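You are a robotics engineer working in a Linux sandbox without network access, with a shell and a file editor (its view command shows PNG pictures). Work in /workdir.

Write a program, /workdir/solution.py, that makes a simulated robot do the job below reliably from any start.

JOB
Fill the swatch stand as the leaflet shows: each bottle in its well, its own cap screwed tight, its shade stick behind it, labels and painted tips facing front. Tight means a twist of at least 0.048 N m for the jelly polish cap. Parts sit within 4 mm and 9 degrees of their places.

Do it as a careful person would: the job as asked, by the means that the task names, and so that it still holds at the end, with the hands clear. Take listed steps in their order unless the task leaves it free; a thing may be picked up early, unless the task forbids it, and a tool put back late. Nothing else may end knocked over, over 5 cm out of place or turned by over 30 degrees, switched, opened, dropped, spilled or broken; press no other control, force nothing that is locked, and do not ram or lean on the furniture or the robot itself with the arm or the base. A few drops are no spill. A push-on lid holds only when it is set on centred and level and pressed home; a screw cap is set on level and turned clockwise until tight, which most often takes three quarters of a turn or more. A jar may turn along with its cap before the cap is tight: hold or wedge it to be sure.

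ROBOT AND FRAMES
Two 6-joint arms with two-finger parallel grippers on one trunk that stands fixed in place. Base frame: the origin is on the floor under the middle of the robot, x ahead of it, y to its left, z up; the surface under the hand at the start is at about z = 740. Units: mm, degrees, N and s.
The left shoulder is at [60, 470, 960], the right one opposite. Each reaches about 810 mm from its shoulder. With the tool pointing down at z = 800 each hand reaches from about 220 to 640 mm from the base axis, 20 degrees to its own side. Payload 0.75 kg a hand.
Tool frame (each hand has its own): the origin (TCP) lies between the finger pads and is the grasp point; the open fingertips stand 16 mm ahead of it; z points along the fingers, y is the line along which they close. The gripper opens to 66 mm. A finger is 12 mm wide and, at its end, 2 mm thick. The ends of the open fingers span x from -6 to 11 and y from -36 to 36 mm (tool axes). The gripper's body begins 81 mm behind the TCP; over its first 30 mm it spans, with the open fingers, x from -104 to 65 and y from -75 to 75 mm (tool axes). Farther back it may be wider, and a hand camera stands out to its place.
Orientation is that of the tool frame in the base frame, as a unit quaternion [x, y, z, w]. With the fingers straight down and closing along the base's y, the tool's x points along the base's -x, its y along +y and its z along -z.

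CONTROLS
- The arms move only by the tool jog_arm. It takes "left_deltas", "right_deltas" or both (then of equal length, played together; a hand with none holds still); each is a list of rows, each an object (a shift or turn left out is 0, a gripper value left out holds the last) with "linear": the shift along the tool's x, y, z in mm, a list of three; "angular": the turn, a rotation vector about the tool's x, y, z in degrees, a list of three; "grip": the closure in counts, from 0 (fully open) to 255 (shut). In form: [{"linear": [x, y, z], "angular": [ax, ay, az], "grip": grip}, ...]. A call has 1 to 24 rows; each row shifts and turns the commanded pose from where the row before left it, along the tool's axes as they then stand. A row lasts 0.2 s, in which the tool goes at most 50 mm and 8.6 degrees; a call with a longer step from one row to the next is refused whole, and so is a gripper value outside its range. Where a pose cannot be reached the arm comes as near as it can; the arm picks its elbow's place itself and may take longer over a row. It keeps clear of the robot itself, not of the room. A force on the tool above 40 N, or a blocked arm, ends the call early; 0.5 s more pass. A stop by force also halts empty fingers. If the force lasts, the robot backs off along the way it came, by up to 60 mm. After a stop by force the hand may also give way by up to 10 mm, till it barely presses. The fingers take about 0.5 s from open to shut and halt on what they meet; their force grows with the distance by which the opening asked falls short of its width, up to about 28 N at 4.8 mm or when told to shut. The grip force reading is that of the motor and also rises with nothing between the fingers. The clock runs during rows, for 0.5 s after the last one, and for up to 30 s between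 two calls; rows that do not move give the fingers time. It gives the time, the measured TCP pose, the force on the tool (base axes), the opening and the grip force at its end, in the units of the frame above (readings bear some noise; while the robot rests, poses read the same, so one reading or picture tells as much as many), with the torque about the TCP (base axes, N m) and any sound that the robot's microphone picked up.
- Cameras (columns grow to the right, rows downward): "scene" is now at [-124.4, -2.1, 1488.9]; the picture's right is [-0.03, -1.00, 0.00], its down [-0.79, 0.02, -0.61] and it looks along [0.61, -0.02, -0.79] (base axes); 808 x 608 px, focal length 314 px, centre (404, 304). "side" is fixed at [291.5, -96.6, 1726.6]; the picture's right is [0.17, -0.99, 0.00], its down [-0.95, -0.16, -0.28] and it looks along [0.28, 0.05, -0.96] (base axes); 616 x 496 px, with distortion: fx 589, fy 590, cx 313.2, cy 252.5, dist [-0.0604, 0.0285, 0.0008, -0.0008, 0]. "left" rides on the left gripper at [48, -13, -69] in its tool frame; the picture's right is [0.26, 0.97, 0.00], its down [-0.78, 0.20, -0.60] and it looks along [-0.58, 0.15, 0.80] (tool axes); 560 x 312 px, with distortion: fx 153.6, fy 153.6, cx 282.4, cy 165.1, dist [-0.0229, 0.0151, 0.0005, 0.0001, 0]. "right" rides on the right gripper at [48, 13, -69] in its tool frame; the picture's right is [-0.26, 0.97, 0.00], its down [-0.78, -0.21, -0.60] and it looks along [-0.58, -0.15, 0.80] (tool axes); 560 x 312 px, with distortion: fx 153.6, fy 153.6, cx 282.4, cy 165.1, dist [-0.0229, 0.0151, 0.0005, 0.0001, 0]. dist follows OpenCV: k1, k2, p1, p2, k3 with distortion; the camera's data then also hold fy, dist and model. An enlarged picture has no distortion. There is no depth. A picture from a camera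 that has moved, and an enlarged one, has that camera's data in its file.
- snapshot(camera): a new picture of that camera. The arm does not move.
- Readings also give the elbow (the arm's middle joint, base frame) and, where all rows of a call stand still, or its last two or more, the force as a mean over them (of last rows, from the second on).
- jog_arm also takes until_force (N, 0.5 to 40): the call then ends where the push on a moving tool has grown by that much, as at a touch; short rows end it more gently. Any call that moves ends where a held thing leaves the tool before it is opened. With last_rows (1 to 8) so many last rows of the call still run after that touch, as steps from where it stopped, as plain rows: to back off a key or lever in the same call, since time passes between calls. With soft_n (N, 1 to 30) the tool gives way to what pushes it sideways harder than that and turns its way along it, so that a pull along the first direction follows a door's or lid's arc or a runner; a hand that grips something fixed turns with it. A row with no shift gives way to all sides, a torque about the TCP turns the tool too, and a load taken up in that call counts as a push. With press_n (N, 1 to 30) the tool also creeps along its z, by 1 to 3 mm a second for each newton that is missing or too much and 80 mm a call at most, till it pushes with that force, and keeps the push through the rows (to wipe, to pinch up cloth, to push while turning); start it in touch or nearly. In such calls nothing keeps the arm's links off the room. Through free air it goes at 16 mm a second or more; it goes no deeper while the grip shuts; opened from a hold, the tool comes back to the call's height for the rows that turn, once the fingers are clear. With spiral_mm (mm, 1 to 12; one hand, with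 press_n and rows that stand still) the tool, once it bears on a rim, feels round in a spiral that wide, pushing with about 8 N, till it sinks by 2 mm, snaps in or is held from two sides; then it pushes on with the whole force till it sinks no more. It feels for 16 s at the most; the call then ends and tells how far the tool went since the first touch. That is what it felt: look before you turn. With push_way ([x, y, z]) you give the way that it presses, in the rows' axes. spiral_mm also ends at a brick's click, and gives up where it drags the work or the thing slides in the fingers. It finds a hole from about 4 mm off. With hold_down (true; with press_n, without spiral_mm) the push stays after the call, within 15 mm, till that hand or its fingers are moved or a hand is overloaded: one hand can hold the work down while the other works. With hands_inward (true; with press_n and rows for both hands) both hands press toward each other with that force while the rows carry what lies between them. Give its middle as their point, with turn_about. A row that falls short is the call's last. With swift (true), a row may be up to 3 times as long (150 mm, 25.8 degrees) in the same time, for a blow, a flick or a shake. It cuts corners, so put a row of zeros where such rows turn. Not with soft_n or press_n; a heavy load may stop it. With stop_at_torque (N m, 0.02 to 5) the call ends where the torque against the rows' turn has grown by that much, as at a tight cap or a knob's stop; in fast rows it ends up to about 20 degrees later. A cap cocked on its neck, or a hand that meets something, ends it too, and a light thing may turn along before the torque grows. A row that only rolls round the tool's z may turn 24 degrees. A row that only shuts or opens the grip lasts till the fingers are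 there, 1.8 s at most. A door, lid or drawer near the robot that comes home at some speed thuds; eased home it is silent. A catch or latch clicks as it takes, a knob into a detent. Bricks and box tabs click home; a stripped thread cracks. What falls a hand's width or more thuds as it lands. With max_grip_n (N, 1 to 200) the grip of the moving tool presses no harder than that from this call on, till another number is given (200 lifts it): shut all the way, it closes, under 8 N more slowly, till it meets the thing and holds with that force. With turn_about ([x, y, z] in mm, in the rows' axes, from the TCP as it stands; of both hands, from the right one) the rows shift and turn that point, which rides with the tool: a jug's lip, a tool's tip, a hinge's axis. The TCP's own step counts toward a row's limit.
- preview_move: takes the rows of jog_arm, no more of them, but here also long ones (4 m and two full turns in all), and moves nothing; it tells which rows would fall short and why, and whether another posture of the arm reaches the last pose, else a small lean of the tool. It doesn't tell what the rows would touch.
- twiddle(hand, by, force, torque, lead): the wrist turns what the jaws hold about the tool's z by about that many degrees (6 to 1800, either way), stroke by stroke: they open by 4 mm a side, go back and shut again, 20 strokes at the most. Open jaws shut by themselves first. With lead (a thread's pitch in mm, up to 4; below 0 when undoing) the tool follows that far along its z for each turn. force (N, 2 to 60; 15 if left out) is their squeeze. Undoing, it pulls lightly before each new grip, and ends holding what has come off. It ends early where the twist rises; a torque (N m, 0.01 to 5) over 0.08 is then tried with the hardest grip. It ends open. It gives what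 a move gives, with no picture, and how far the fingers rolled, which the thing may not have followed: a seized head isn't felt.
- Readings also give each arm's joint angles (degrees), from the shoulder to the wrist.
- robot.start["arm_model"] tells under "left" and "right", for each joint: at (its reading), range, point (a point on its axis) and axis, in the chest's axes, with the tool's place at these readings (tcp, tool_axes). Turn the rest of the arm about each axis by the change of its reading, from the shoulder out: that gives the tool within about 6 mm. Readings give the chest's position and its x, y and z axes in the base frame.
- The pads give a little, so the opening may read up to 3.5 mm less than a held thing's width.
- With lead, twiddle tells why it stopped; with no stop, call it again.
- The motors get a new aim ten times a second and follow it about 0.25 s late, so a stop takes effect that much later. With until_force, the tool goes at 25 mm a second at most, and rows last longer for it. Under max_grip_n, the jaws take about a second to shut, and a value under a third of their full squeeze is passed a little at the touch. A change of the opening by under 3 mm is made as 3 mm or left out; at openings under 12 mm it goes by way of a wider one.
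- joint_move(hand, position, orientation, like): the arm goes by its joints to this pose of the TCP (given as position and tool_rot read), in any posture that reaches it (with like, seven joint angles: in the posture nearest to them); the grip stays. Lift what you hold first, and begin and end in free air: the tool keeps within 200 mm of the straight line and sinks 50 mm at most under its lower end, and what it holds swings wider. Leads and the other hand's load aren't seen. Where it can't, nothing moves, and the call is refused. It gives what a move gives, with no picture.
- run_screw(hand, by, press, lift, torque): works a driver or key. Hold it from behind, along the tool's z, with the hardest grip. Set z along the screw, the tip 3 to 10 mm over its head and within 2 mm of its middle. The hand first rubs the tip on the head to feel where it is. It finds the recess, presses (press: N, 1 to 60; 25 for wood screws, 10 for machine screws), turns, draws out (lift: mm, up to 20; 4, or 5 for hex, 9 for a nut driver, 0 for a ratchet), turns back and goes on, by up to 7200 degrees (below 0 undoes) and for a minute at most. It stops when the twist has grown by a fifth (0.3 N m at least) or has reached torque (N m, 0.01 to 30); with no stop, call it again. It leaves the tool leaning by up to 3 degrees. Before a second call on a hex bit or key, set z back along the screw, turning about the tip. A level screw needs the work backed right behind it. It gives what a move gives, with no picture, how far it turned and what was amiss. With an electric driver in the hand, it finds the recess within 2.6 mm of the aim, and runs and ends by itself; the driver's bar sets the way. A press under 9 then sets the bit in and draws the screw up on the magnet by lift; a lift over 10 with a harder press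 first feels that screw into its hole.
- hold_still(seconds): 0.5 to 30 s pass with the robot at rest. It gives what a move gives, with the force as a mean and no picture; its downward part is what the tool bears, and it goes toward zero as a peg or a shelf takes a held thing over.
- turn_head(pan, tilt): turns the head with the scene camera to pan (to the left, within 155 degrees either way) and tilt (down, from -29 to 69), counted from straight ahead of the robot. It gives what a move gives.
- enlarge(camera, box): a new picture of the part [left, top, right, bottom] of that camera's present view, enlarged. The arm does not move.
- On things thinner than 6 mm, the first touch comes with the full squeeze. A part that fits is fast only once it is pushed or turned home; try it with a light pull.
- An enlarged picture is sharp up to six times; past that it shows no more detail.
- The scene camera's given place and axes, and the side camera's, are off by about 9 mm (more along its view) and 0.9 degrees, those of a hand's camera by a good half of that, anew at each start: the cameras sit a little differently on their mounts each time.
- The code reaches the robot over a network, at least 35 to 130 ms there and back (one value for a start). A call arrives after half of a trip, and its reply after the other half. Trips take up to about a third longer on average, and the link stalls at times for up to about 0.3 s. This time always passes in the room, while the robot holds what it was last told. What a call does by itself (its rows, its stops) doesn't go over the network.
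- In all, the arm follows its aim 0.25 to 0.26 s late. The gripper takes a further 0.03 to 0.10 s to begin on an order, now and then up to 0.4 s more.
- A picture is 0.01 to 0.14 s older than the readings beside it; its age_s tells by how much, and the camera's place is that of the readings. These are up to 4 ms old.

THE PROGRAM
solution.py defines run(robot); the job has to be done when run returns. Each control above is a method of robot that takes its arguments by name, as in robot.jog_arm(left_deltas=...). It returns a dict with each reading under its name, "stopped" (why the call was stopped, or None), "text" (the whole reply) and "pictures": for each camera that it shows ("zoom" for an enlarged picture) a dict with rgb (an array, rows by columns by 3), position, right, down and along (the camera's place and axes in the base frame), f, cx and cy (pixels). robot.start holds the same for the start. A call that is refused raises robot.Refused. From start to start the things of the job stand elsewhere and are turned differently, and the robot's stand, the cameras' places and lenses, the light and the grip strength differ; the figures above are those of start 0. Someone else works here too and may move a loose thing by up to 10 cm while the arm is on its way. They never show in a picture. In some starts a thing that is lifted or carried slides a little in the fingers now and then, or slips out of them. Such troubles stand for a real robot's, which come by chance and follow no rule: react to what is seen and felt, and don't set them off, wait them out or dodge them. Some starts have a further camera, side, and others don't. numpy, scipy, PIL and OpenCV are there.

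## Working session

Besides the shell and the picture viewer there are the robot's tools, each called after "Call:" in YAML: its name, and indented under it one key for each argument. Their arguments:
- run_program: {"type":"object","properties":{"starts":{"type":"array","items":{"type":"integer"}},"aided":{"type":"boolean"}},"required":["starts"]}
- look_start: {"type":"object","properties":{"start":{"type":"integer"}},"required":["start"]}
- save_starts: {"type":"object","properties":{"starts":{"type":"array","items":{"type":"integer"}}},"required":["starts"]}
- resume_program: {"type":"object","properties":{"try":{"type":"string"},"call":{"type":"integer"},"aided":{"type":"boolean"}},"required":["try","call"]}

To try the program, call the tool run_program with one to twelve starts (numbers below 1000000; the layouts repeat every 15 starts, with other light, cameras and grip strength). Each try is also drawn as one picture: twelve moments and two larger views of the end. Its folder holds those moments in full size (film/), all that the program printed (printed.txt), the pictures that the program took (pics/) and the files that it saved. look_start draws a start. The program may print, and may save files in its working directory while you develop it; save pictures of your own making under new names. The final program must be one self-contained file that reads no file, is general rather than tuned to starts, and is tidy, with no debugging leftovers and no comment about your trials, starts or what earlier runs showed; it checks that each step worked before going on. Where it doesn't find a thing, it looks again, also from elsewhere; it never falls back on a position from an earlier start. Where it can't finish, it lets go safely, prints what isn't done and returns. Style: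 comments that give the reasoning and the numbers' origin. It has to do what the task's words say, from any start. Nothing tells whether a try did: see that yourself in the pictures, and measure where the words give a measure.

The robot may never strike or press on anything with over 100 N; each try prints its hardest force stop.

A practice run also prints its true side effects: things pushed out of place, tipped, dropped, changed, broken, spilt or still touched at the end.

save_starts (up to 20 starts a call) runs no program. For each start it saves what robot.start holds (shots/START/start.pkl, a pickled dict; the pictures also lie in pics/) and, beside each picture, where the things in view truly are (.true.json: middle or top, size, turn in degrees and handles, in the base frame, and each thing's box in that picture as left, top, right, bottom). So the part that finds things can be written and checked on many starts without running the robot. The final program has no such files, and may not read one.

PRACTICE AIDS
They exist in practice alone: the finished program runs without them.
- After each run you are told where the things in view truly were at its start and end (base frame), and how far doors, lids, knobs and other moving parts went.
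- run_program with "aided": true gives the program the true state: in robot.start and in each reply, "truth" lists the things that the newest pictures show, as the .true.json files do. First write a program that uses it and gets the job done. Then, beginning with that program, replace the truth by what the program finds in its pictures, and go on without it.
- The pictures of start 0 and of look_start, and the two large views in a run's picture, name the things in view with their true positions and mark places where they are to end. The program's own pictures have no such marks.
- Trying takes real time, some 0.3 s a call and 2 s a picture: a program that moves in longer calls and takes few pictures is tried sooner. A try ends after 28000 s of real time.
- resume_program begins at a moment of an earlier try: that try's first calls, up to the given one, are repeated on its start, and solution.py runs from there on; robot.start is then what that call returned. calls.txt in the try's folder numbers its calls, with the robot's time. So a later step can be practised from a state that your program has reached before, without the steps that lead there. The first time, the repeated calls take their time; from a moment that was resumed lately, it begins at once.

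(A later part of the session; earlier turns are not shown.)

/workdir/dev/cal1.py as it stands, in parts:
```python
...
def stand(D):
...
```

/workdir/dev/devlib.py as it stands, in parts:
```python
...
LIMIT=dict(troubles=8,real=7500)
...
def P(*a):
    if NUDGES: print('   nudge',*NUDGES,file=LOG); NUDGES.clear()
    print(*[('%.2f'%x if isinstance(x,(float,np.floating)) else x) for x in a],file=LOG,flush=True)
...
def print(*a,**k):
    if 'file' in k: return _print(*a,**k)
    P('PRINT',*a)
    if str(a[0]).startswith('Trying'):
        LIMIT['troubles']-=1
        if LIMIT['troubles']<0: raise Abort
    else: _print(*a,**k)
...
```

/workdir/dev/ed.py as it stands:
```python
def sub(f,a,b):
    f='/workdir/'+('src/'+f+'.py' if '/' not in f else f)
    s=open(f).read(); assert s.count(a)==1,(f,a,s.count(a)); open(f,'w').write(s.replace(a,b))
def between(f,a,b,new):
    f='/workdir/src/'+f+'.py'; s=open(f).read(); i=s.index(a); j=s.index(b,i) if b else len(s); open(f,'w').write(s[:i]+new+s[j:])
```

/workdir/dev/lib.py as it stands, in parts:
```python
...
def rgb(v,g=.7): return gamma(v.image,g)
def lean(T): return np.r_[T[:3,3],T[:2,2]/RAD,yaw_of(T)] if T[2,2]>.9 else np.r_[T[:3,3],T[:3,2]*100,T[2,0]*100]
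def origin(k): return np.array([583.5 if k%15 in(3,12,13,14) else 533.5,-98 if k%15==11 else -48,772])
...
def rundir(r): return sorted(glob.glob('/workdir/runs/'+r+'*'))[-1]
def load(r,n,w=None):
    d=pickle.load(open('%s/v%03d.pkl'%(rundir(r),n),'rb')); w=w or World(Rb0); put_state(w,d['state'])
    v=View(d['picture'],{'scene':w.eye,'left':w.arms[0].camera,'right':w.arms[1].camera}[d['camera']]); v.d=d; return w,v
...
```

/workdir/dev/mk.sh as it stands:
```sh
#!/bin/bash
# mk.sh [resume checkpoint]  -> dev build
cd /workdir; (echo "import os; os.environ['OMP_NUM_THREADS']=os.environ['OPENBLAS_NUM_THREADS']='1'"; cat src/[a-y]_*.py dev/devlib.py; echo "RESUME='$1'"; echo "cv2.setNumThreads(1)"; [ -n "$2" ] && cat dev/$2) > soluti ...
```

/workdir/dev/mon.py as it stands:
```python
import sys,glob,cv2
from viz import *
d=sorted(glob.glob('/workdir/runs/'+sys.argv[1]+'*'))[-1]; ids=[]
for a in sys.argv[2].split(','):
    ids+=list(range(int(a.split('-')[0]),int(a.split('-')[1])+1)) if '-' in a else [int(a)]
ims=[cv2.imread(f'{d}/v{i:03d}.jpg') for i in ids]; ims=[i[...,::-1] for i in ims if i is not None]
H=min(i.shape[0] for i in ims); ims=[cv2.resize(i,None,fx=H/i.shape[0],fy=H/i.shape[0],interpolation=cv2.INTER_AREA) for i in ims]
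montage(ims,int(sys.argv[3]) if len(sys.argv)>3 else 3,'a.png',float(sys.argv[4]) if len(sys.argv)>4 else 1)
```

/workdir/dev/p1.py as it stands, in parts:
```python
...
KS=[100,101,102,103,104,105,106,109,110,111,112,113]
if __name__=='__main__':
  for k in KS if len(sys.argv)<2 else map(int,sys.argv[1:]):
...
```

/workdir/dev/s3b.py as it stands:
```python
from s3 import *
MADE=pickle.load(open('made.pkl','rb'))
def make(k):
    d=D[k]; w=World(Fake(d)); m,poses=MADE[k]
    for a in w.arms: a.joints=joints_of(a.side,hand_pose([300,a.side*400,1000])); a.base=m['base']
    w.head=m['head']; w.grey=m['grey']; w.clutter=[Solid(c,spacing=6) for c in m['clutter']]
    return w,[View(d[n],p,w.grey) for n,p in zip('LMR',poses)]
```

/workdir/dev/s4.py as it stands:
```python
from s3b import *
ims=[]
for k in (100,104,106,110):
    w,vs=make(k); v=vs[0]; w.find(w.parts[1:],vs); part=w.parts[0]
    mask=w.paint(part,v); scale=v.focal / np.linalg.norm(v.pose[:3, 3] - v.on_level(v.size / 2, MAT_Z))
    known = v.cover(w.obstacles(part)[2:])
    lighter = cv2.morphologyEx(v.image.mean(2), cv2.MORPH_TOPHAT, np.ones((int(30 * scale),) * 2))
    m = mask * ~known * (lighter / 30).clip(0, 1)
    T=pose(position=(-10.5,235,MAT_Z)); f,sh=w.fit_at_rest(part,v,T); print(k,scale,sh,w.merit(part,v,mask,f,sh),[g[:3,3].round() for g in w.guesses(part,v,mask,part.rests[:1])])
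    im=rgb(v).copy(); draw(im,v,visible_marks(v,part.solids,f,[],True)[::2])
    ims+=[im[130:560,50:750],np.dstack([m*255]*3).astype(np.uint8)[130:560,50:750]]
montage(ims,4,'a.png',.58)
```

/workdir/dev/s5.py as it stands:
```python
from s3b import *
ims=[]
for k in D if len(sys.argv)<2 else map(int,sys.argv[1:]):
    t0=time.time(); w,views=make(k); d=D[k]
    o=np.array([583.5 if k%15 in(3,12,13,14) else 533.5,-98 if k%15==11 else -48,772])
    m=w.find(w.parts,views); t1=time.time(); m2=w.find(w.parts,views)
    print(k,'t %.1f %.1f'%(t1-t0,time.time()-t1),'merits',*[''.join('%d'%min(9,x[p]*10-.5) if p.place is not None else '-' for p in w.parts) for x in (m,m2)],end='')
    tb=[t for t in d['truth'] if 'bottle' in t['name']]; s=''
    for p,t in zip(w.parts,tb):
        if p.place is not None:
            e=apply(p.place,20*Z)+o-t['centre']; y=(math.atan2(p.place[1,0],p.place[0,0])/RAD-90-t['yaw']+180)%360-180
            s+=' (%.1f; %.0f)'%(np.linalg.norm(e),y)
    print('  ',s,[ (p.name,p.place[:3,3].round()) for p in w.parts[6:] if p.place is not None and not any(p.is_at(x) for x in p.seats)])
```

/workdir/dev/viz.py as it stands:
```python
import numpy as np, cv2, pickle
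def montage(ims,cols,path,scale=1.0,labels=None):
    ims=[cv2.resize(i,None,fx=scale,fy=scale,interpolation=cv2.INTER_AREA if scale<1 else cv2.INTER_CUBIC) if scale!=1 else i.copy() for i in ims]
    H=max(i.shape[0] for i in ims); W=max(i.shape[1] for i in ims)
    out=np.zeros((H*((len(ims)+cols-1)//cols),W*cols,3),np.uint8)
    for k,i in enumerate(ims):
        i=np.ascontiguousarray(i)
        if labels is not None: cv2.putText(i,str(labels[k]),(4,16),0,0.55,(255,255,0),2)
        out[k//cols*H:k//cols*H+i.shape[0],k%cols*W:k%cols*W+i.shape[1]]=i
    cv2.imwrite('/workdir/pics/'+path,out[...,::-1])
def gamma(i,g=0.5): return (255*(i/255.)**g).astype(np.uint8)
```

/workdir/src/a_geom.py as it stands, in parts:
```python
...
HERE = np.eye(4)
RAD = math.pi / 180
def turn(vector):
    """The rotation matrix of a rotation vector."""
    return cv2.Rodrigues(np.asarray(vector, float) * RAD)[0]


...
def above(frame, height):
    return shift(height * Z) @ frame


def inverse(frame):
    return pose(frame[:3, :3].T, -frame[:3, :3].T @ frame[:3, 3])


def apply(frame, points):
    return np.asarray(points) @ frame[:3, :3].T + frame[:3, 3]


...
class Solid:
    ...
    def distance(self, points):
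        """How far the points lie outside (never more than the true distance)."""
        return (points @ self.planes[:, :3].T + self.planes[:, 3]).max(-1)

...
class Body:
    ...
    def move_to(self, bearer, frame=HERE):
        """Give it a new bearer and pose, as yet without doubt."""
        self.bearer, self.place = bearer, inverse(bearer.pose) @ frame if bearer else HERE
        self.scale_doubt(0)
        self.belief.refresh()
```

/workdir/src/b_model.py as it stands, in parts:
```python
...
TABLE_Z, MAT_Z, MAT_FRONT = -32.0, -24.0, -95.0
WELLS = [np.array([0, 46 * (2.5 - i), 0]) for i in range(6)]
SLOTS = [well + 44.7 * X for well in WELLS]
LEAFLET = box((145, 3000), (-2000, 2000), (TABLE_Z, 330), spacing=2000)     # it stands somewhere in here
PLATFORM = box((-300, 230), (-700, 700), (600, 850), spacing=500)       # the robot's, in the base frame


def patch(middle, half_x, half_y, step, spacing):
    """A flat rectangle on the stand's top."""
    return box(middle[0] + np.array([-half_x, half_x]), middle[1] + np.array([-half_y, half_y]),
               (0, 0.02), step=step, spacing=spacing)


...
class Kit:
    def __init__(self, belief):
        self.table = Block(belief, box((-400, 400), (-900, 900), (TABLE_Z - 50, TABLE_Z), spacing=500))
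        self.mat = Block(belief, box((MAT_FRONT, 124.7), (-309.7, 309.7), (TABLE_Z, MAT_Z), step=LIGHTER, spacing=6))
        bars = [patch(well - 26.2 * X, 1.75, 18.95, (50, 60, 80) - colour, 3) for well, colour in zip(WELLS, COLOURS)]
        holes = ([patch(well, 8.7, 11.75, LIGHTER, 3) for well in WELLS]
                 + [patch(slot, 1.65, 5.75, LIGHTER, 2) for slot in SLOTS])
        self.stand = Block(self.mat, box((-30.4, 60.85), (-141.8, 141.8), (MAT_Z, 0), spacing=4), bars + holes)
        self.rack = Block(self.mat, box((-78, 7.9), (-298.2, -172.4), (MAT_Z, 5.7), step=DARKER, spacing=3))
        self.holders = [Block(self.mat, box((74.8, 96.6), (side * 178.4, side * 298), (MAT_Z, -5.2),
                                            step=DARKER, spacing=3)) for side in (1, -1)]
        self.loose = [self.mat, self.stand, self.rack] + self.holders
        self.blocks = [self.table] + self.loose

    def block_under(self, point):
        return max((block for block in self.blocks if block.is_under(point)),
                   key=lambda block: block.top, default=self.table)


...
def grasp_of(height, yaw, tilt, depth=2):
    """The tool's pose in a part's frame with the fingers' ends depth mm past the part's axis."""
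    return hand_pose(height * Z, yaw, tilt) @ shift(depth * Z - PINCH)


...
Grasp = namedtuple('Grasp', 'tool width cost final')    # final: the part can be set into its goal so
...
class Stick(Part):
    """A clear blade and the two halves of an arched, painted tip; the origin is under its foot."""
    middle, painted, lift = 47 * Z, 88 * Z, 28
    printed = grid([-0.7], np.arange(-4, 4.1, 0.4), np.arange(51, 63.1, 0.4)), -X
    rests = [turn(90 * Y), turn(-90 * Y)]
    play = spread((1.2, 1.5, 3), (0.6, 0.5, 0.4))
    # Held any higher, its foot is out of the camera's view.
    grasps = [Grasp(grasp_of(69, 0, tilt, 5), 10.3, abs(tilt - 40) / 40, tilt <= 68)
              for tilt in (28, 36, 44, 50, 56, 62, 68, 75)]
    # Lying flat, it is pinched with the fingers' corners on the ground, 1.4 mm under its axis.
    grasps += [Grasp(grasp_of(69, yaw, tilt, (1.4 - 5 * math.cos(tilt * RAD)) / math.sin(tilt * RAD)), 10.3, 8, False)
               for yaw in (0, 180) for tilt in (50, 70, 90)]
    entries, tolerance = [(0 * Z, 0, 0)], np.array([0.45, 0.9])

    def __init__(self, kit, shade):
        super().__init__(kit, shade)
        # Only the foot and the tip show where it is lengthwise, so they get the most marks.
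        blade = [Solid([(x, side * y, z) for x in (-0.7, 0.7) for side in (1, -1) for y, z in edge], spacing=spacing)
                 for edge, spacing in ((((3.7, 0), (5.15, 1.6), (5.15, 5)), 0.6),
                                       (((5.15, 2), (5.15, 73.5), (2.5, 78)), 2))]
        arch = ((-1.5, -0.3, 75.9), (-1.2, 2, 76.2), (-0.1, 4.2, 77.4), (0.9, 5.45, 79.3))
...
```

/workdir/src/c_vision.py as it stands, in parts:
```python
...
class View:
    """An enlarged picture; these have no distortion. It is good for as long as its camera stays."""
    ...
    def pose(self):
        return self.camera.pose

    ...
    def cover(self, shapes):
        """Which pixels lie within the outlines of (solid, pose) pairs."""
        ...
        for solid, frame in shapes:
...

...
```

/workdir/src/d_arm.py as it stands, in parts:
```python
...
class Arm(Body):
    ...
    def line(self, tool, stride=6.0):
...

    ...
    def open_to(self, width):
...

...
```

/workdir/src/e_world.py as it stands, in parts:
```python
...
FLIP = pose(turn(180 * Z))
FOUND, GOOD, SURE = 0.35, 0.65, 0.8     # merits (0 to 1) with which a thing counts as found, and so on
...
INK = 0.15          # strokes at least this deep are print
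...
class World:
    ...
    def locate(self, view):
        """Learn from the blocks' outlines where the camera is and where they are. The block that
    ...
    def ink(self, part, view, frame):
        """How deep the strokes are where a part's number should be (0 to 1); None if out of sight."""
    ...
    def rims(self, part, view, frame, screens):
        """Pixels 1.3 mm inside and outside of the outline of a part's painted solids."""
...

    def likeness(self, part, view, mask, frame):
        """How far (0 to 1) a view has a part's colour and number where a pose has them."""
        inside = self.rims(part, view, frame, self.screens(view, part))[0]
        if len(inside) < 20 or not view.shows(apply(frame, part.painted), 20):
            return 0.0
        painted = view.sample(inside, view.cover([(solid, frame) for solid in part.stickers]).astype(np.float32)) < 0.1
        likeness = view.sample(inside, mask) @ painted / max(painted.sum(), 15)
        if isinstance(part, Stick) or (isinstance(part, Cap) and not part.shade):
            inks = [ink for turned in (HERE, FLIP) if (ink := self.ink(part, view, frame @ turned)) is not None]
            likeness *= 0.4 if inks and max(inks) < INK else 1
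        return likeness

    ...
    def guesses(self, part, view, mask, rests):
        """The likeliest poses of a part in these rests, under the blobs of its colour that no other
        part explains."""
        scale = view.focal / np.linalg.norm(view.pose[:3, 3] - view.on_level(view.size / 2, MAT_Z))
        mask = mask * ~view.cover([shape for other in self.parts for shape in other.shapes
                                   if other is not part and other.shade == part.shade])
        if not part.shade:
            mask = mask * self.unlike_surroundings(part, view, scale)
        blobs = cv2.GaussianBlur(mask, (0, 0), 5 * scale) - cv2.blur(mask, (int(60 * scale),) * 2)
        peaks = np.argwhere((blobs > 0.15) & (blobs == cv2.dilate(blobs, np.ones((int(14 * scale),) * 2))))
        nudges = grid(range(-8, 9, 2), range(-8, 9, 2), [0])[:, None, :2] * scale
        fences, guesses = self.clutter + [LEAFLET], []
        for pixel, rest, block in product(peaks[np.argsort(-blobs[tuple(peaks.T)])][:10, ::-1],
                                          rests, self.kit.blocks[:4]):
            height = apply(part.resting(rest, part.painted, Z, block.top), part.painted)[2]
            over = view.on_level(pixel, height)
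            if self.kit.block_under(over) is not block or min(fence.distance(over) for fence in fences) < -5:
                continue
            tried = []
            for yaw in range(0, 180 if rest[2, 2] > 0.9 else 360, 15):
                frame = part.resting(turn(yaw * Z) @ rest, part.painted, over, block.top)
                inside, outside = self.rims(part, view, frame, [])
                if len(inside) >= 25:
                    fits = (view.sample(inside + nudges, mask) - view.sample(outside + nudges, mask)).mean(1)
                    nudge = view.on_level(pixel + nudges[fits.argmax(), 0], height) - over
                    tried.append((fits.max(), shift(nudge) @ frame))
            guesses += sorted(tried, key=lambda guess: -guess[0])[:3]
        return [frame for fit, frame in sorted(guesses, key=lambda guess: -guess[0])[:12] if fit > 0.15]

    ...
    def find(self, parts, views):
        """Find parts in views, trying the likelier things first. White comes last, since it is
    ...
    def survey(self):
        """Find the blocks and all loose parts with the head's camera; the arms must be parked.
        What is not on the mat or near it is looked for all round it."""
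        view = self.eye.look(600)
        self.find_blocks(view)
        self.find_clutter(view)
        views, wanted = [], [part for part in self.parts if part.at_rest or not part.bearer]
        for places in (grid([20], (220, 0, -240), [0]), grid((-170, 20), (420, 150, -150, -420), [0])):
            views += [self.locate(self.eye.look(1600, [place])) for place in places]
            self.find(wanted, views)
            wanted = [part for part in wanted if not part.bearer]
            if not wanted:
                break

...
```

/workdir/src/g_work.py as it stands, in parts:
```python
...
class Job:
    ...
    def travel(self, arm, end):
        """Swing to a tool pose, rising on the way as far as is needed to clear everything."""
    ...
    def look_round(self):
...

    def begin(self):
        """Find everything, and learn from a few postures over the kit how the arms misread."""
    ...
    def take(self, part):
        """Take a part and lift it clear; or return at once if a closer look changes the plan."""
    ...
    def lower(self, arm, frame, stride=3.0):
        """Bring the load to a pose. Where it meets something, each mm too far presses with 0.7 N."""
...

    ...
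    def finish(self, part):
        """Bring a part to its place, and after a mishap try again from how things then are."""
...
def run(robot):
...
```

```bash
cd /workdir/dev; cat > /tmp/e.py <<'E'
from ed import *
sub('e_world',"""        mask = mask * ~view.cover([shape for other in self.parts for shape in other.shapes
                                   if other is not part and other.shade == part.shade])
""","""        bar = patch(WELLS[part.shade] + BAR, 4, 21), self.kit.stand.pose
        mask = mask * ~view.cover([bar] + [shape for other in self.parts for shape in other.shapes
                                           if other is not part and other.shade == part.shade])
""")
sub('e_world',"""under the blobs of its colour that no other
        part explains.""","""under the blobs of its colour that
        nothing else explains.""")
sub('b_model',"def patch(middle, half_x, half_y, step, spacing):","def patch(middle, half_x, half_y, step=(0, 0, 0), spacing=9):")
sub('b_model',"patch(well - 26.2 * X, 1.75","patch(well + BAR, 1.75")
sub('b_model',"SLOTS = [well + 44.7 * X for well in WELLS]\n","SLOTS = [well + 44.7 * X for well in WELLS]\nBAR = -26.2 * X     # before each well is a bar of its shade\n")
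sub('b_model',"""    grasps += [Grasp(grasp_of(69, yaw, tilt, (1.4 - 5 * math.cos(tilt * RAD)) / math.sin(tilt * RAD)), 10.3, 8, False)
               for yaw in (0, 180) for tilt in (50, 70, 90)]
""","""    grasps += [Grasp(grasp_of(69, yaw, tilt, (1.4 - 5 * math.cos(tilt * RAD)) / math.sin(tilt * RAD)),
                     10.3, 8 + (90 - tilt) / 4, False) for yaw in (0, 180) for tilt in (60, 75, 90)]
""")
sub('b_model',"    # Lying flat, it is pinched with the fingers' corners on the ground, 1.4 mm under its axis.\n","    # Lying flat, it is pinched with the fingers on the ground, 1.4 mm under its axis. Upright\n    # fingers get more of it than those that touch with a corner.\n")
E
PYTHONPATH=. python /tmp/e.py; cat > s8.py <<'E'
from lib import *
def test(run,ns,idx):
    w,v=load(run,ns[0]); views=[]
    for n in ns:
        d=pickle.load(open('%s/v%03d.pkl'%(rundir(run),n),'rb')); views.append(w.locate(View(d['picture'],w.eye)))
    p=w.parts[idx]; p.move_to(None); t=time.time()
    m=w.find([p],views)
    print(run,ns,p.name,'%.2f'%m[p],lean(p.pose) if p.bearer else None,apply(p.pose,50*Z)+origin(int(run[-4:])) if p.bearer else '','%.1fs'%(time.time()-t))
    return w,views,p
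if __name__=='__main__':
    test('037_start1010',[15,16,17],12)
    test('037_start1010',[45,46,47],14)
    test('037_start1010',[183,184,185],17)
    test('037_start1011',[16,17,18],13)
    test('037_start1011',[35,36,37],12)
    test('037_start1011',[109,110,111],17)
E
python s8.py
```

```text
037_start1010 [15, 16, 17] stick 01 Snow 0.59 [ -20.88  -58.73    1.41    1.31   99.99   -0.04 -100.  ] [513.28 -56.73 773.39] 8.0s
037_start1010 [45, 46, 47] stick 03 Ice 0.38 [ 55.32 -67.98   0.67 -99.92  -3.62   1.65  99.99] [ 538.86 -117.79  773.5 ] 3.5s
037_start1010 [183, 184, 185] stick 06 Reef 0.99 [  61.53 -114.67  -22.76   99.03  -13.92    0.03 -100.  ] [ 644.54 -169.63  749.25] 0.6s
037_start1011 [16, 17, 18] stick 02 Coral 0.97 [  65.73   75.35  -22.84   99.98    2.17    0.25 -100.  ] [649.22  28.43 749.29] 0.8s
037_start1011 [35, 36, 37] stick 01 Snow 0.00 None  9.5s
037_start1011 [109, 110, 111] stick 06 Reef 0.37 [  55.04 -164.08  -22.8   -99.9     4.45    0.63  100.  ] [ 538.59 -209.86  749.51] 3.7s
```

```bash
cd /workdir/dev; cat > s9.py <<'E'
from lib import *
ims=[]
for run,n,box in (('037_start1010',16,(150,150,650,450)),('037_start1011',36,(150,150,650,450)),('037_start1010',46,(150,150,650,450)),('037_start1011',111,(50,100,550,400))):
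    w,v=load(run,n); ims.append(rgb(v)[box[1]:box[3],box[0]:box[2]])
im=np.vstack([np.hstack(ims[:2]),np.hstack(ims[2:])]); cv2.imwrite('/workdir/pics/a.png',cv2.resize(im,None,fx=1.3,fy=1.3)[...,::-1])
E
python s9.py
```

```text
(no output)
```

View /workdir/pics/a.png

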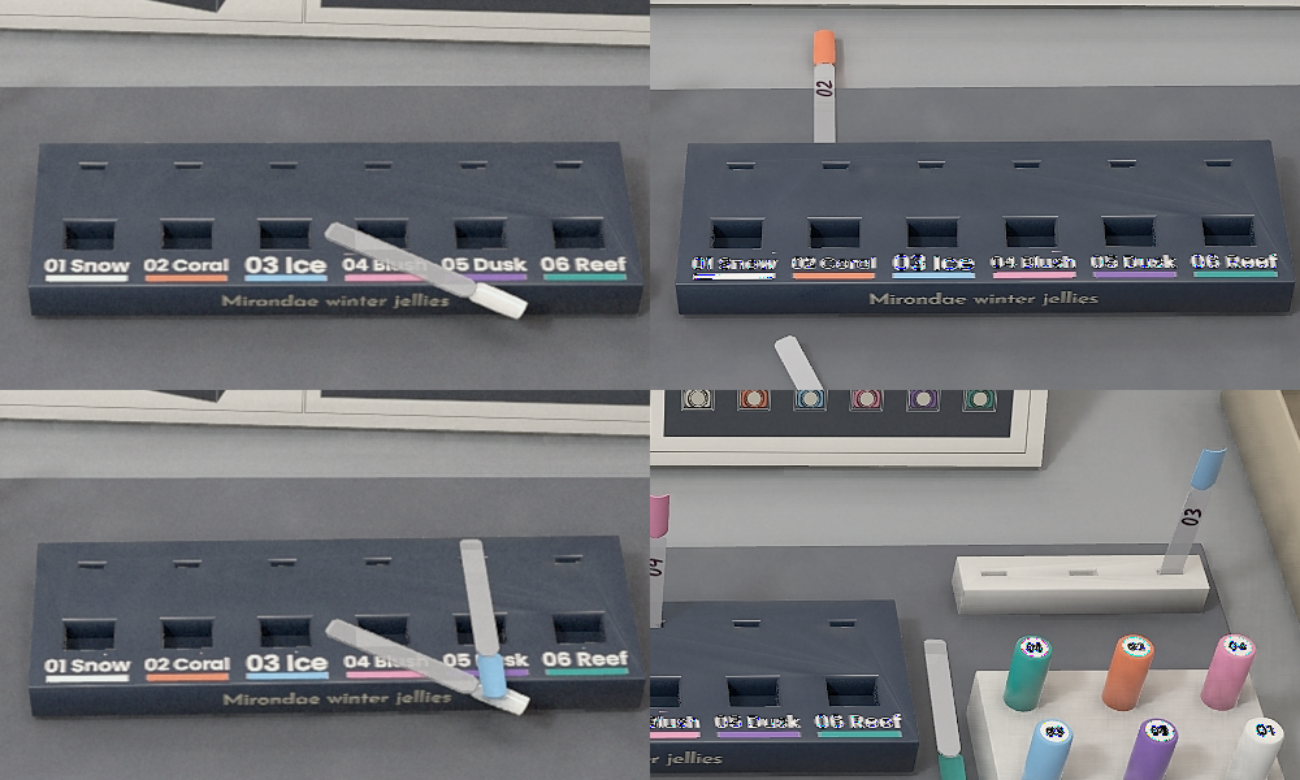

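```bash
cd /workdir/dev; cat > /tmp/e.py <<'E'
from ed import *
sub('e_world',"""            if self.kit.block_under(over) is not block or min(fence.distance(over) for fence in fences) < -5:
                continue
""","""            if min(fence.distance(over) for fence in fences) < -5:
                continue
""")
sub('e_world',"""                inside, outside = self.rims(part, view, frame, [])
""","""                if self.kit.block_under(apply(frame, part.middle)) is not block:
                    continue
                inside, outside = self.rims(part, view, frame, [])
""")
sub('e_world',"""            inks = [ink for turned in (HERE, FLIP) if (ink := self.ink(part, view, frame @ turned)) is not None]
            likeness *= 0.4 if inks and max(inks) < INK else 1
""","""            front, back = (self.ink(part, view, frame @ turned) for turned in (HERE, FLIP))
            if front is not None:
                likeness *= 1 if front > INK else 0.4
            elif back is not None:      # a stick's back is blank, like many a false find
                likeness *= 0.4 if back > INK else 0.6
""")
E
PYTHONPATH=. python /tmp/e.py; python s8.py
```

```text
037_start1010 [15, 16, 17] stick 01 Snow 0.59 [ -20.88  -58.73    1.41    1.31   99.99   -0.04 -100.  ] [513.28 -56.73 773.39] 8.8s
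037_start1010 [45, 46, 47] stick 03 Ice 0.57 [ 55.32 -67.98   0.67 -99.92  -3.62   1.66  99.99] [ 538.86 -117.79  773.5 ] 4.2s
037_start1010 [183, 184, 185] stick 06 Reef 0.99 [  61.16 -114.61  -22.73   99.03  -13.9     0.29 -100.  ] [ 644.18 -169.56  749.42] 0.6s
037_start1011 [16, 17, 18] stick 02 Coral 0.40 [361.2  111.87 -29.99 -99.89  -4.51  -1.1  -99.99] [844.75  61.62 741.46] 8.1s
037_start1011 [35, 36, 37] stick 01 Snow 0.41 [-136.69   52.07  -22.69   91.13   41.16    0.4   100.  ] [442.38  24.65 749.51] 5.3s
037_start1011 [109, 110, 111] stick 06 Reef 0.55 [  55.04 -164.08  -22.8   -99.9     4.45    0.63  100.  ] [ 538.59 -209.86  749.51] 4.7s
```

```bash
cd /workdir/dev; cat > /tmp/e.py <<'E'
from ed import *
sub('e_world',"""            if min(fence.distance(over) for fence in fences) < -5:
                continue
""","")
sub('e_world',"""                if self.kit.block_under(apply(frame, part.middle)) is not block:
""","""                spot = apply(frame, part.middle) * (1, 1, 0)
                if self.kit.block_under(spot) is not block or min(fence.distance(spot) for fence in fences) < -5:
""")
sub('e_world',"""        bar = patch(WELLS[part.shade] + BAR, 4, 21), self.kit.stand.pose
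        mask = mask * ~view.cover([bar] + [shape for other in self.parts for shape in other.shapes
                                           if other is not part and other.shade == part.shade])
""","""        printed = patch(WELLS[part.shade] + BAR, 4, 21) if part.shade else patch(BAR + 5 * X, 10, 142)
        alike = [shape for other in self.parts for shape in other.shapes if other is not part and other.shade == part.shade]
        mask = mask * ~view.cover(alike + [(printed, self.kit.stand.pose)])
""")
sub('b_model',"# before each well is a bar of its shade","# before each well is a bar of its shade, with its name in white behind it")
E
PYTHONPATH=. python /tmp/e.py; python s8.py; ls s*.py; head -30 s7.py
```

```text
037_start1010 [15, 16, 17] stick 01 Snow 0.84 [ -46.91  -84.81    1.44   50.05   86.57   -0.05 -100.  ] [511.62 -89.52 773.41] 1.0s
037_start1010 [45, 46, 47] stick 03 Ice 0.57 [ 55.32 -67.98   0.67 -99.92  -3.62   1.66  99.99] [ 538.86 -117.79  773.5 ] 2.4s
037_start1010 [183, 184, 185] stick 06 Reef 0.99 [  61.16 -114.61  -22.73   99.03  -13.9     0.29 -100.  ] [ 644.18 -169.56  749.42] 0.7s
037_start1011 [16, 17, 18] stick 02 Coral 0.97 [  65.28   75.34  -22.78   99.98    2.16    0.47 -100.  ] [648.76  28.42 749.46] 0.6s
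037_start1011 [35, 36, 37] stick 01 Snow 0.41 [-136.69   52.07  -22.69   91.13   41.16    0.4   100.  ] [442.38  24.65 749.51] 7.0s
037_start1011 [109, 110, 111] stick 06 Reef 0.55 [  55.04 -164.08  -22.8   -99.9     4.45    0.63  100.  ] [ 538.59 -209.86  749.51] 4.8s
s0.py
s1.py
s2.py
s3.py
s3b.py
s4.py
s5.py
s6.py
s7.py
s8.py
s9.py
from s3 import *
k=104; w=World(Rb0); put_state(w,pickle.load(open('made%d.pkl'%k,'rb'))); p=w.parts[2]; d=D[k]
v=View(d['L'],w.eye); p.move_to(None); mask=w.paint(p,v,True); ims=[]
for g in w.guesses(p,v,mask,p.rests[:1]):
    b=w.belief.save(); l=w.likeness(p,v,mask,g); p.lay(g); sh=w.fit(v,p); print(lean(g),l,sh,lean(p.pose),w.likeness(p,v,mask,p.pose),gap(p.shapes,w.obstacles(p),0))
    c=apply(p.pose,p.middle);u=v.project(c)[0].astype(int)
    im=cv2.resize(rgb(v),None,fx=3,fy=3); draw(im,v,p.marks(v,w.screens(v,p)),(255,0,0),3)
    ims.append(np.ascontiguousarray(np.pad(im,((200,200),(200,200),(0,0)))[3*u[1]:3*u[1]+400,3*u[0]:3*u[0]+400]))
    w.belief.restore(b)
m=cv2.resize(np.dstack([mask*255]*3).astype(np.uint8),None,fx=3,fy=3); ims.append(np.ascontiguousarray(np.pad(m,((200,200),(200,200),(0,0)))[3*u[1]:3*u[1]+400,3*u[0]:3*u[0]+400]))
print([t for t in d['truth'] if 'bottle' in t['name']][2],origin(k))
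montage(ims,4,'a.png',.8)
```

```bash
cd /workdir/dev; cat > x11.py <<'E'
LIMIT['troubles']=12; LIMIT['real']=1500
def lay_down(j,part,leaning,x,y):
    while part.at_rest: j.take(part)
    arm=part.bearer is j.arms[0].hand and j.arms[0] or j.arms[1]
    T=pose(turn(arm.side*-30*Z)@turn(leaning*Y),(x,j.arms[0].base.pose[1,3]+y*arm.side,TABLE_Z+1))
    j.travel(arm,above(T,25)@inverse(part.place)); j.lower(arm,T); P('DROP',part.name,lean(part.pose))
    arm.open_to(30); part.move_to(None); arm.line(above(arm.tool,50)); j.look_round()
def quick(j):
    j.begin(); P_=j.world.parts
    for i,leaning,x,y in ([(14,-15,-110,30),(13,15,-220,60)] if K%2 else [(16,-15,-115,60),(17,15,-160,150)]):
        lay_down(j,P_[i],leaning,x,y); j.finish(P_[i])
    j.look_round()
Job.work=quick
E
./mk.sh "" x11.py; cat > steps.sh <<'E'
#!/bin/bash
# steps.sh RUN PATTERN : compact list of steps
for d in /workdir/runs/$1*; do echo "== $d"; grep -E "^(TAKE|PUT|PRINT|DROP|FIND|HUNT|SET|END| plan|  shut|Trace|ABORT)" $d/out.txt | sed -e 's/ clock.*//' -e 's/ blocks.*//' -e 's/ cpu.*//' -e 's/  */ /g' -e 's/Trying again, since//' -e 's/\. / /g' | python3 -c "
import sys,re
for l in sys.stdin:
    l=l.rstrip()
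    if l.startswith('FIND'): print('\n'+l.split(']')[0]+']',*re.findall(r'(?:$2)\d:(?:-|\d+\[[^\]]*\])',l),end='')
    elif l.startswith((' plan',' shut')): print(l.replace('plan ','')[:75],end='')
    else: print('\n'+l[:110],end='')
"; echo; done
E
chmod +x steps.sh
```

```text
(no output)
```

Call:
run_program:
  starts: [1013,1014]

```text
start 1013: the program ran to its end; ended at 635 s after 338 calls; force stops 0; side effects: none; picture: runs/038_start1013/film.png
truly, at the start (base frame, mm): jelly polish bottle middle [523.0, 187.0, 768.0], turned -90.0 degrees; shade stick middle [616.0, -243.0, 800.0], turned -90.0 degrees; jelly polish bottle middle [482.0, 126.0, 768.0], turned 61.0 degrees; shade stick middle [616.0, 190.0, 800.0], turned -90.0 degrees; jelly polish bottle middle [523.0, 232.0, 768.0], turned -90.0 degrees; shade stick middle [616.0, -329.0, 800.0], turned -90.0 degrees; jelly polish bottle middle [473.0, 232.0, 768.0], turned -90.0 degrees; shade stick middle [616.0, 233.0, 800.0], turned -90.0 degrees; jelly polish bottle middle [523.0, 142.0, 768.0], turned -90.0 degrees; shade stick middle [616.0, 147.0, 800.0], turned -90.0 degrees; jelly polish bottle middle [473.0, 187.0, 768.0], turned -90.0 degrees; shade stick middle [616.0, -286.0, 800.0], turned -90.0 degrees; jelly polish cap middle [473.0, -328.0, 782.0], turned -90.0 degrees; jelly polish cap middle [523.0, -283.0, 782.0], turned -90.0 degrees; jelly polish cap middle [473.0, -238.0, 782.0], turned -90.0 degrees; jelly polish cap middle [542.0, -387.0, 749.0], turned 90.0 degrees
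truly, at the end (base frame, mm): jelly polish bottle middle [523.0, 187.0, 768.0], turned -90.0 degrees; shade stick middle [615.0, -243.0, 800.0], turned -90.0 degrees; jelly polish bottle middle [482.0, 126.0, 768.0], turned 61.0 degrees; shade stick middle [579.0, 21.0, 804.0], turned -91.0 degrees; jelly polish bottle middle [523.0, 232.0, 768.0], turned -90.0 degrees; shade stick middle [576.0, -25.0, 804.0], turned -89.0 degrees; jelly polish bottle middle [473.0, 232.0, 768.0], turned -90.0 degrees; shade stick middle [615.0, 233.0, 800.0], turned -90.0 degrees; jelly polish bottle middle [523.0, 142.0, 768.0], turned -90.0 degrees; shade stick middle [615.0, 147.0, 800.0], turned -90.0 degrees; jelly polish bottle middle [473.0, 187.0, 768.0], turned -90.0 degrees; shade stick middle [615.0, -286.0, 800.0], turned -90.0 degrees; jelly polish cap middle [473.0, -328.0, 782.0], turned -90.0 degrees; jelly polish cap middle [523.0, -283.0, 782.0], turned -90.0 degrees; jelly polish cap middle [473.0, -238.0, 782.0], turned -90.0 degrees; jelly polish cap middle [542.0, -387.0, 749.0], turned 90.0 degrees
Not done: bottle 01 Snow, bottle 02 Coral, bottle 03 Ice, bottle 04 Blush, bottle 05 Dusk, bottle 06 Reef, cap 01 Snow, cap 02 Coral, cap 03 Ice, cap 04 Blush, cap 05 Dusk, cap 06 Reef, stick 01 Snow, stick 04 Blush, stick 05 Dusk, stick 06 Reef

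start 1014: the program ran to its end; ended at 480 s after 225 calls; force stops 0; side effects: none; picture: runs/038_start1014/film.png
truly, at the start (base frame, mm): jelly polish bottle middle [523.0, 187.0, 768.0], turned -90.0 degrees; shade stick middle [616.0, -243.0, 800.0], turned -90.0 degrees; jelly polish bottle middle [473.0, 142.0, 768.0], turned -90.0 degrees; shade stick middle [616.0, 190.0, 800.0], turned -90.0 degrees; jelly polish bottle middle [523.0, 232.0, 768.0], turned -90.0 degrees; shade stick middle [616.0, -329.0, 800.0], turned -90.0 degrees; jelly polish bottle middle [484.0, 229.0, 768.0], turned -159.0 degrees; shade stick middle [616.0, 233.0, 800.0], turned -90.0 degrees; jelly polish bottle middle [523.0, 142.0, 768.0], turned -90.0 degrees; shade stick middle [616.0, 147.0, 800.0], turned -90.0 degrees; jelly polish bottle middle [473.0, 187.0, 768.0], turned -90.0 degrees; shade stick middle [616.0, -286.0, 800.0], turned -90.0 degrees; jelly polish cap middle [473.0, -328.0, 782.0], turned -90.0 degrees; jelly polish cap middle [523.0, -283.0, 782.0], turned -90.0 degrees; jelly polish cap middle [473.0, -238.0, 782.0], turned -90.0 degrees; jelly polish cap middle [523.0, -328.0, 782.0], turned -90.0 degrees
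truly, at the end (base frame, mm): jelly polish bottle middle [523.0, 187.0, 768.0], turned -90.0 degrees; shade stick middle [615.0, -243.0, 800.0], turned -90.0 degrees; jelly polish bottle middle [473.0, 142.0, 768.0], turned -90.0 degrees; shade stick middle [615.0, 190.0, 800.0], turned -90.0 degrees; jelly polish bottle middle [523.0, 232.0, 768.0], turned -90.0 degrees; shade stick middle [615.0, -329.0, 800.0], turned -90.0 degrees; jelly polish bottle middle [484.0, 229.0, 768.0], turned -159.0 degrees; shade stick middle [615.0, 233.0, 800.0], turned -90.0 degrees; jelly polish bottle middle [523.0, 142.0, 768.0], turned -90.0 degrees; shade stick middle [377.0, 90.0, 741.0], turned -120.0 degrees; jelly polish bottle middle [473.0, 187.0, 768.0], turned -90.0 degrees; shade stick middle [380.0, -103.0, 741.0], turned 172.0 degrees; jelly polish cap middle [473.0, -328.0, 782.0], turned -90.0 degrees; jelly polish cap middle [523.0, -283.0, 782.0], turned -90.0 degrees; jelly polish cap middle [473.0, -238.0, 782.0], turned -90.0 degrees; jelly polish cap middle [523.0, -328.0, 782.0], turned -90.0 degrees
Not done: bottle 01 Snow, bottle 02 Coral, bottle 03 Ice, bottle 04 Blush, bottle 05 Dusk, bottle 06 Reef, cap 01 Snow, cap 02 Coral, cap 03 Ice, cap 04 Blush, cap 05 Dusk, cap 06 Reef, stick 01 Snow, stick 02 Coral, stick 03 Ice, stick 04 Blush, stick 05 Dusk, stick 06 Reef
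```

```bash
cd /workdir; dev/steps.sh 038 s
```

```text
== /workdir/runs/038_start1013

FIND #8 [0, 1, 2]
TAKE stick 03 Ice #42 right tilt 64 res 14 elbow 109 [ 84 -281 -22 -2 -0 2.] shut 9.30 23.20
DROP stick 03 Ice [-110.1 15.9 -30.7 -12.6 -7.2 29.7]
FIND #66 [15, 16, 17] s3:-
FIND #74 [18, 19, 20, 21, 22, 23, 24, 25] s3:5[-107 16 -31 -90 -43 1 100]
TAKE stick 03 Ice #74 right tilt 0 res 14 elbow 77 [-107 16 -31 -90 -43 1 100.] shut 9.50 20.20
PUT stick 03 Ice #86 right tilt 1 res 33 elbow 102 [-170 -57 -31 -0 -100 0 100.]
TAKE stick 03 Ice #102 right tilt 30 res 17 elbow 118 [-171 -56 -31 -0 -100 0 100.] shut 9.30 21.70
PRINT  the right arm was stopped in row 4 (right hand): the held thing left the tool; the commanded pose is no
FIND #122 [40, 41, 42] s3:-
FIND #130 [43, 44, 45, 46, 47, 48, 49, 50] s3:5[-171 -58 -31 2 -100 0 100]
TAKE stick 03 Ice #130 right tilt 30 res 18 elbow 118 [-171 -58 -31 2 -100 0 100.] shut 9.30 20.80
PUT stick 03 Ice #146 right tilt 80 res 23 elbow 78 [-170 197 -32 -0 -20 -90.]
PRINT  stick 03 Ice is not where it was thought to be.
FIND #174 [64, 65, 66] s3:-
FIND #182 [67, 68, 69, 70, 71, 72, 73, 74] s3:8[-171 204 -31 -4 -100 0 -100]
TAKE stick 03 Ice #182 left tilt 0 res 42 elbow 84 [-171 204 -31 -4 -100 0 -100.] shut 9.30 20.40
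PUT stick 03 Ice #195 left tilt 1 res 30 elbow 60 [ -39 123 -23 -97 -26 0 -100.]
TAKE stick 03 Ice #209 right tilt 40 res 24 elbow 61 [ -39 124 -23 -97 -26 -0 -100.] shut 9.30 23.20
PUT stick 03 Ice #223 right tilt 50 res 20 elbow 47 [ 44 23 -18 0 0 -0.] final
TAKE stick 02 Coral #242 left tilt 58 res 14 elbow 89 [ 84 238 -22 -2 0 -2.] shut 9.50 22.60
DROP stick 02 Coral [-220.8 109.6 -29.6 13.1 -7.1 -30.3]
FIND #266 [103, 104, 105] s2:8[-220 115 -31 89 -46 0 -100]
TAKE stick 02 Coral #266 left tilt 0 res 32 elbow 63 [-220 115 -31 89 -46 0 -100.] shut 9.30 20.30
PUT stick 02 Coral #278 left tilt 0 res 21 elbow 63 [ -39 97 -23 -97 26 0 -100.]
TAKE stick 02 Coral #293 left tilt 22 res 22 elbow 86 [ -39 97 -23 -97 26 0 -100.] shut 9.30 22.40
PUT stick 02 Coral #302 left tilt 69 res 17 elbow 56 [ 44 69 -18 0 0 -0.] final
FIND #338 [132, 133, 134]
PRINT Not done: bottle 01 Snow, bottle 02 Coral, bottle 03 Ice, bottle 04 Blush, bottle 05 Dusk, bottle 06 Ree
END #338
== /workdir/runs/038_start1014

FIND #8 [0, 1, 2]
TAKE stick 05 Dusk #42 left tilt 52 res 17 elbow 78 [ 84 195 -22 -2 0 -0.] shut 9.50 21.00
DROP stick 05 Dusk [-115.1 109.8 -31 -12.8 7.6 -30.1]
FIND #64 [15, 16, 17] s5:3[ 64 -384 -30 13 -99 0 -100]
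TAKE stick 05 Dusk #64
PRINT  there is no way to bring stick 05 Dusk to its place.
FIND #72 [18, 19, 20] s5:3[ 64 -384 -30 13 -99 0 -100]
TAKE stick 05 Dusk #72
PRINT  there is no way to bring stick 05 Dusk to its place.
FIND #79 [21, 22, 23] s5:3[ 64 -384 -30 13 -99 0 -100]
TAKE stick 05 Dusk #79
PRINT  there is no way to bring stick 05 Dusk to its place.
FIND #85 [24, 25, 26] s5:-
FIND #93 [27, 28, 29, 30, 31, 32, 33, 34] s5:5[ 65 -484 -30 13 99 0 -100]
TAKE stick 05 Dusk #93
PRINT  there is no way to bring stick 05 Dusk to its place.
FIND #99 [35, 36, 37] s5:4[ 65 -484 -30 13 99 -1 -100]
TAKE stick 05 Dusk #99
PRINT  there is no way to bring stick 05 Dusk to its place.
FIND #105 [38, 39, 40] s5:4[ 65 -484 -30 13 99 -1 -100]
TAKE stick 06 Reef #105 right tilt 30 res 19 elbow 82 [ 84 -238 -22 -2 -0 4.] shut 9.50 21.00
DROP stick 06 Reef [-160.1 -99.6 -30.3 12.9 7.4 30 ]
FIND #126 [45, 46, 47] s5:5[ 65 -484 -30 13 99 -1 -100] s6:3[ 3 -47 -23 -97 -25 0 100]
TAKE stick 06 Reef #126 right tilt 30 res 11 elbow 95 [ 3 -47 -23 -97 -25 -0 100.] shut 9.20 22.20
PUT stick 06 Reef #140 right tilt 51 res 50 elbow 94 [-120 -100 -32 -17 10 150.]
PRINT  stick 06 Reef does not show in the right hand.
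FIND #154 [55, 56, 57] s5:5[ 65 -484 -30 13 99 -1 -100]
PUT stick 06 Reef #154 right tilt 51 res 51 elbow 93 [-120 -100 -32 -17 10 150.]
PRINT  stick 06 Reef does not show in the right hand.
FIND #169 [60, 61, 62] s5:5[ 64 -484 -30 14 99 -1 -100]
PUT stick 06 Reef #169 right tilt 51 res 51 elbow 93 [-120 -100 -32 -17 10 150.]
PRINT  stick 06 Reef does not show in the right hand.
FIND #184 [65, 66, 67] s5:5[ 64 -484 -30 14 99 -2 -100]
PUT stick 06 Reef #184 right tilt 51 res 51 elbow 93 [-120 -100 -32 -17 10 150.]
PRINT  stick 06 Reef does not show in the right hand.
FIND #199 [70, 71, 72] s5:5[ 64 -484 -30 14 99 -2 -100]
PUT stick 06 Reef #199 right tilt 51 res 51 elbow 93 [-120 -100 -32 -17 10 150.]
PRINT  stick 06 Reef does not show in the right hand.
FIND #216 [77, 78, 79] s5:5[ 64 -484 -29 14 99 -2 -100]
SET_DOWN #216
FIND #225 [80, 81, 82] s5:5[ 64 -484 -29 14 99 -2 -100] s6:9[-147 -5 -31 -14 -99 0 -100]
PRINT Not done: bottle 01 Snow, bottle 02 Coral, bottle 03 Ice, bottle 04 Blush, bottle 05 Dusk, bottle 06 Ree
END #225
```

```bash
cd /workdir/dev; python mon.py 038_start1014 17,15,28,34 2 0.8
```

```text
(no output)
```

View /workdir/pics/a.png

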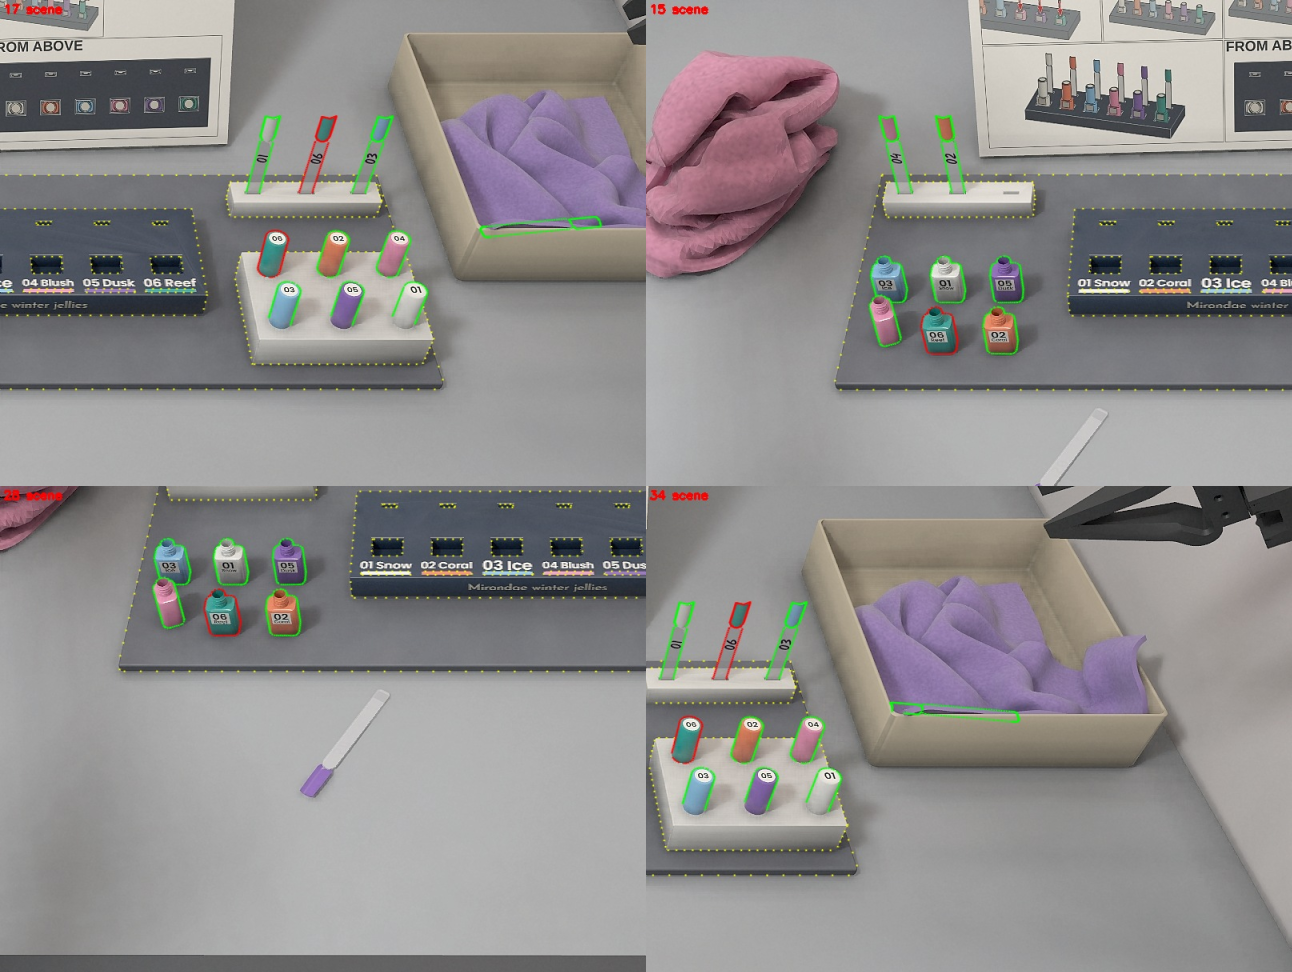

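```bash
cd /workdir/dev; cat > /tmp/e.py <<'E'
from ed import *
sub('e_world',"""        mask = mask * ~view.cover(alike + [(printed, self.kit.stand.pose)])
""","""        mask = mask * ~view.cover(alike + [(printed, self.kit.stand.pose)] + [(solid, HERE) for solid in self.clutter])
""")
sub('e_world',"""            elif back is not None:      # a stick's back is blank, like many a false find
                likeness *= 0.4 if back > INK else 0.6
""","""            elif back is not None:      # a stick's back is blank, as are most false finds of white
                likeness *= 0.4 if back > INK else 0.9 if part.shade else 0.6
""")
sub('e_world',"""            self.find(wanted, views)
            wanted = [part for part in wanted if not part.bearer]
""","""            wanted = [part for part, merit in self.find(wanted, views).items() if merit < GOOD]
""")
sub('e_world',"What is not on the mat or near it is looked for all round it.","What is not clearly seen on the mat or near it is looked for all round it.")
E
PYTHONPATH=. python /tmp/e.py; python s8.py; python - <<'E'
from s8 import *
test('038_start1014',[15,16,17],16)
w,v,p=test('038_start1014',list(range(27,35)),16)
print([c.corners[::2,:2].round().tolist() for c in w.clutter])
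test('038_start1014',[45,46,47],17)
E
grep -n "def\|for k" s3.py s4.py s5.py | head -20
```

```text
037_start1010 [15, 16, 17] stick 01 Snow 0.84 [ -46.91  -84.81    1.44   50.05   86.57   -0.05 -100.  ] [511.62 -89.52 773.41] 1.3s
037_start1010 [45, 46, 47] stick 03 Ice 0.85 [ 55.3  -67.98   0.69 -99.92  -3.67   1.6   99.99] [ 538.84 -117.81  773.49] 3.1s
037_start1010 [183, 184, 185] stick 06 Reef 0.99 [  61.16 -114.61  -22.73   99.03  -13.9     0.29 -100.  ] [ 644.18 -169.56  749.42] 0.8s
037_start1011 [16, 17, 18] stick 02 Coral 0.97 [  65.28   75.34  -22.78   99.98    2.16    0.47 -100.  ] [648.76  28.42 749.46] 0.6s
037_start1011 [35, 36, 37] stick 01 Snow 0.41 [-136.69   52.07  -22.69   91.13   41.16    0.4   100.  ] [442.38  24.65 749.51] 7.6s
037_start1011 [109, 110, 111] stick 06 Reef 0.82 [  55.04 -164.08  -22.8   -99.9     4.45    0.63  100.  ] [ 538.59 -209.86  749.51] 3.7s
038_start1014 [15, 16, 17] stick 05 Dusk 0.36 [ 100.9  -389.46  -30.54  100.     -0.11    0.3   100.  ] [ 684.4  -437.51  741.61] 1.8s
038_start1014 [27, 28, 29, 30, 31, 32, 33, 34] stick 05 Dusk 0.85 [-113.98  113.65  -30.79  -86.73   49.77    0.54  100.  ] [376.15  90.54 741.48] 4.2s
[[[150.0, 559.0], [134.0, 560.0], [93.0, 547.0], [21.0, 479.0], [21.0, 438.0], [25.0, 425.0], [35.0, 414.0], [105.0, 378.0], [150.0, 387.0]], [[78.0, -387.0], [73.0, -391.0], [73.0, -544.0], [121.0, -560.0], [150.0, -538.0], [150.0, -398.0], [108.0, -386.0]], [[66.0, -560.0], [66.0, -363.0], [23.0, -353.0], [21.0, -354.0], [23.0, -545.0]]]
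038_start1014 [45, 46, 47] stick 06 Reef 0.55 [  3.42 -47.36 -22.6  -96.81 -25.07  -0.03 100.  ] [ 488.52 -107.89  749.39] 2.6s
s3.py:4:    def __init__(s,d): s.d=d; s.start=pickle.load(open('../shots/0/start.pkl','rb')); s.start['pictures']['scene']=d['whole']; s.q=['wide','wide','L','M','R']
s3.py:5:    def enlarge(s,**k): return {'pictures':{'zoom':s.d[s.q.pop(0) if s.q else 'wide']}}
s3.py:6:def make(k):
s3.py:12:  for k in D if len(sys.argv)<2 else map(int,sys.argv[1:]):
s3.py:15:    def find(p,v): r=f(p,v); M.update(r); return r
s3.py:25:    pickle.dump(dict(doubt=w.belief.doubt,bodies=[(idx(b.bearer),b.place) for b in B],extra=[{k:v for k,v in b.__dict__.items() if k in('joints','grey')} for b in B],clutter=[c.corners for c in w.clutter]),open('made%d.pkl'%k,'wb'))
s4.py:3:for k in (100,104,106,110):
s5.py:3:for k in D if len(sys.argv)<2 else map(int,sys.argv[1:]):
```

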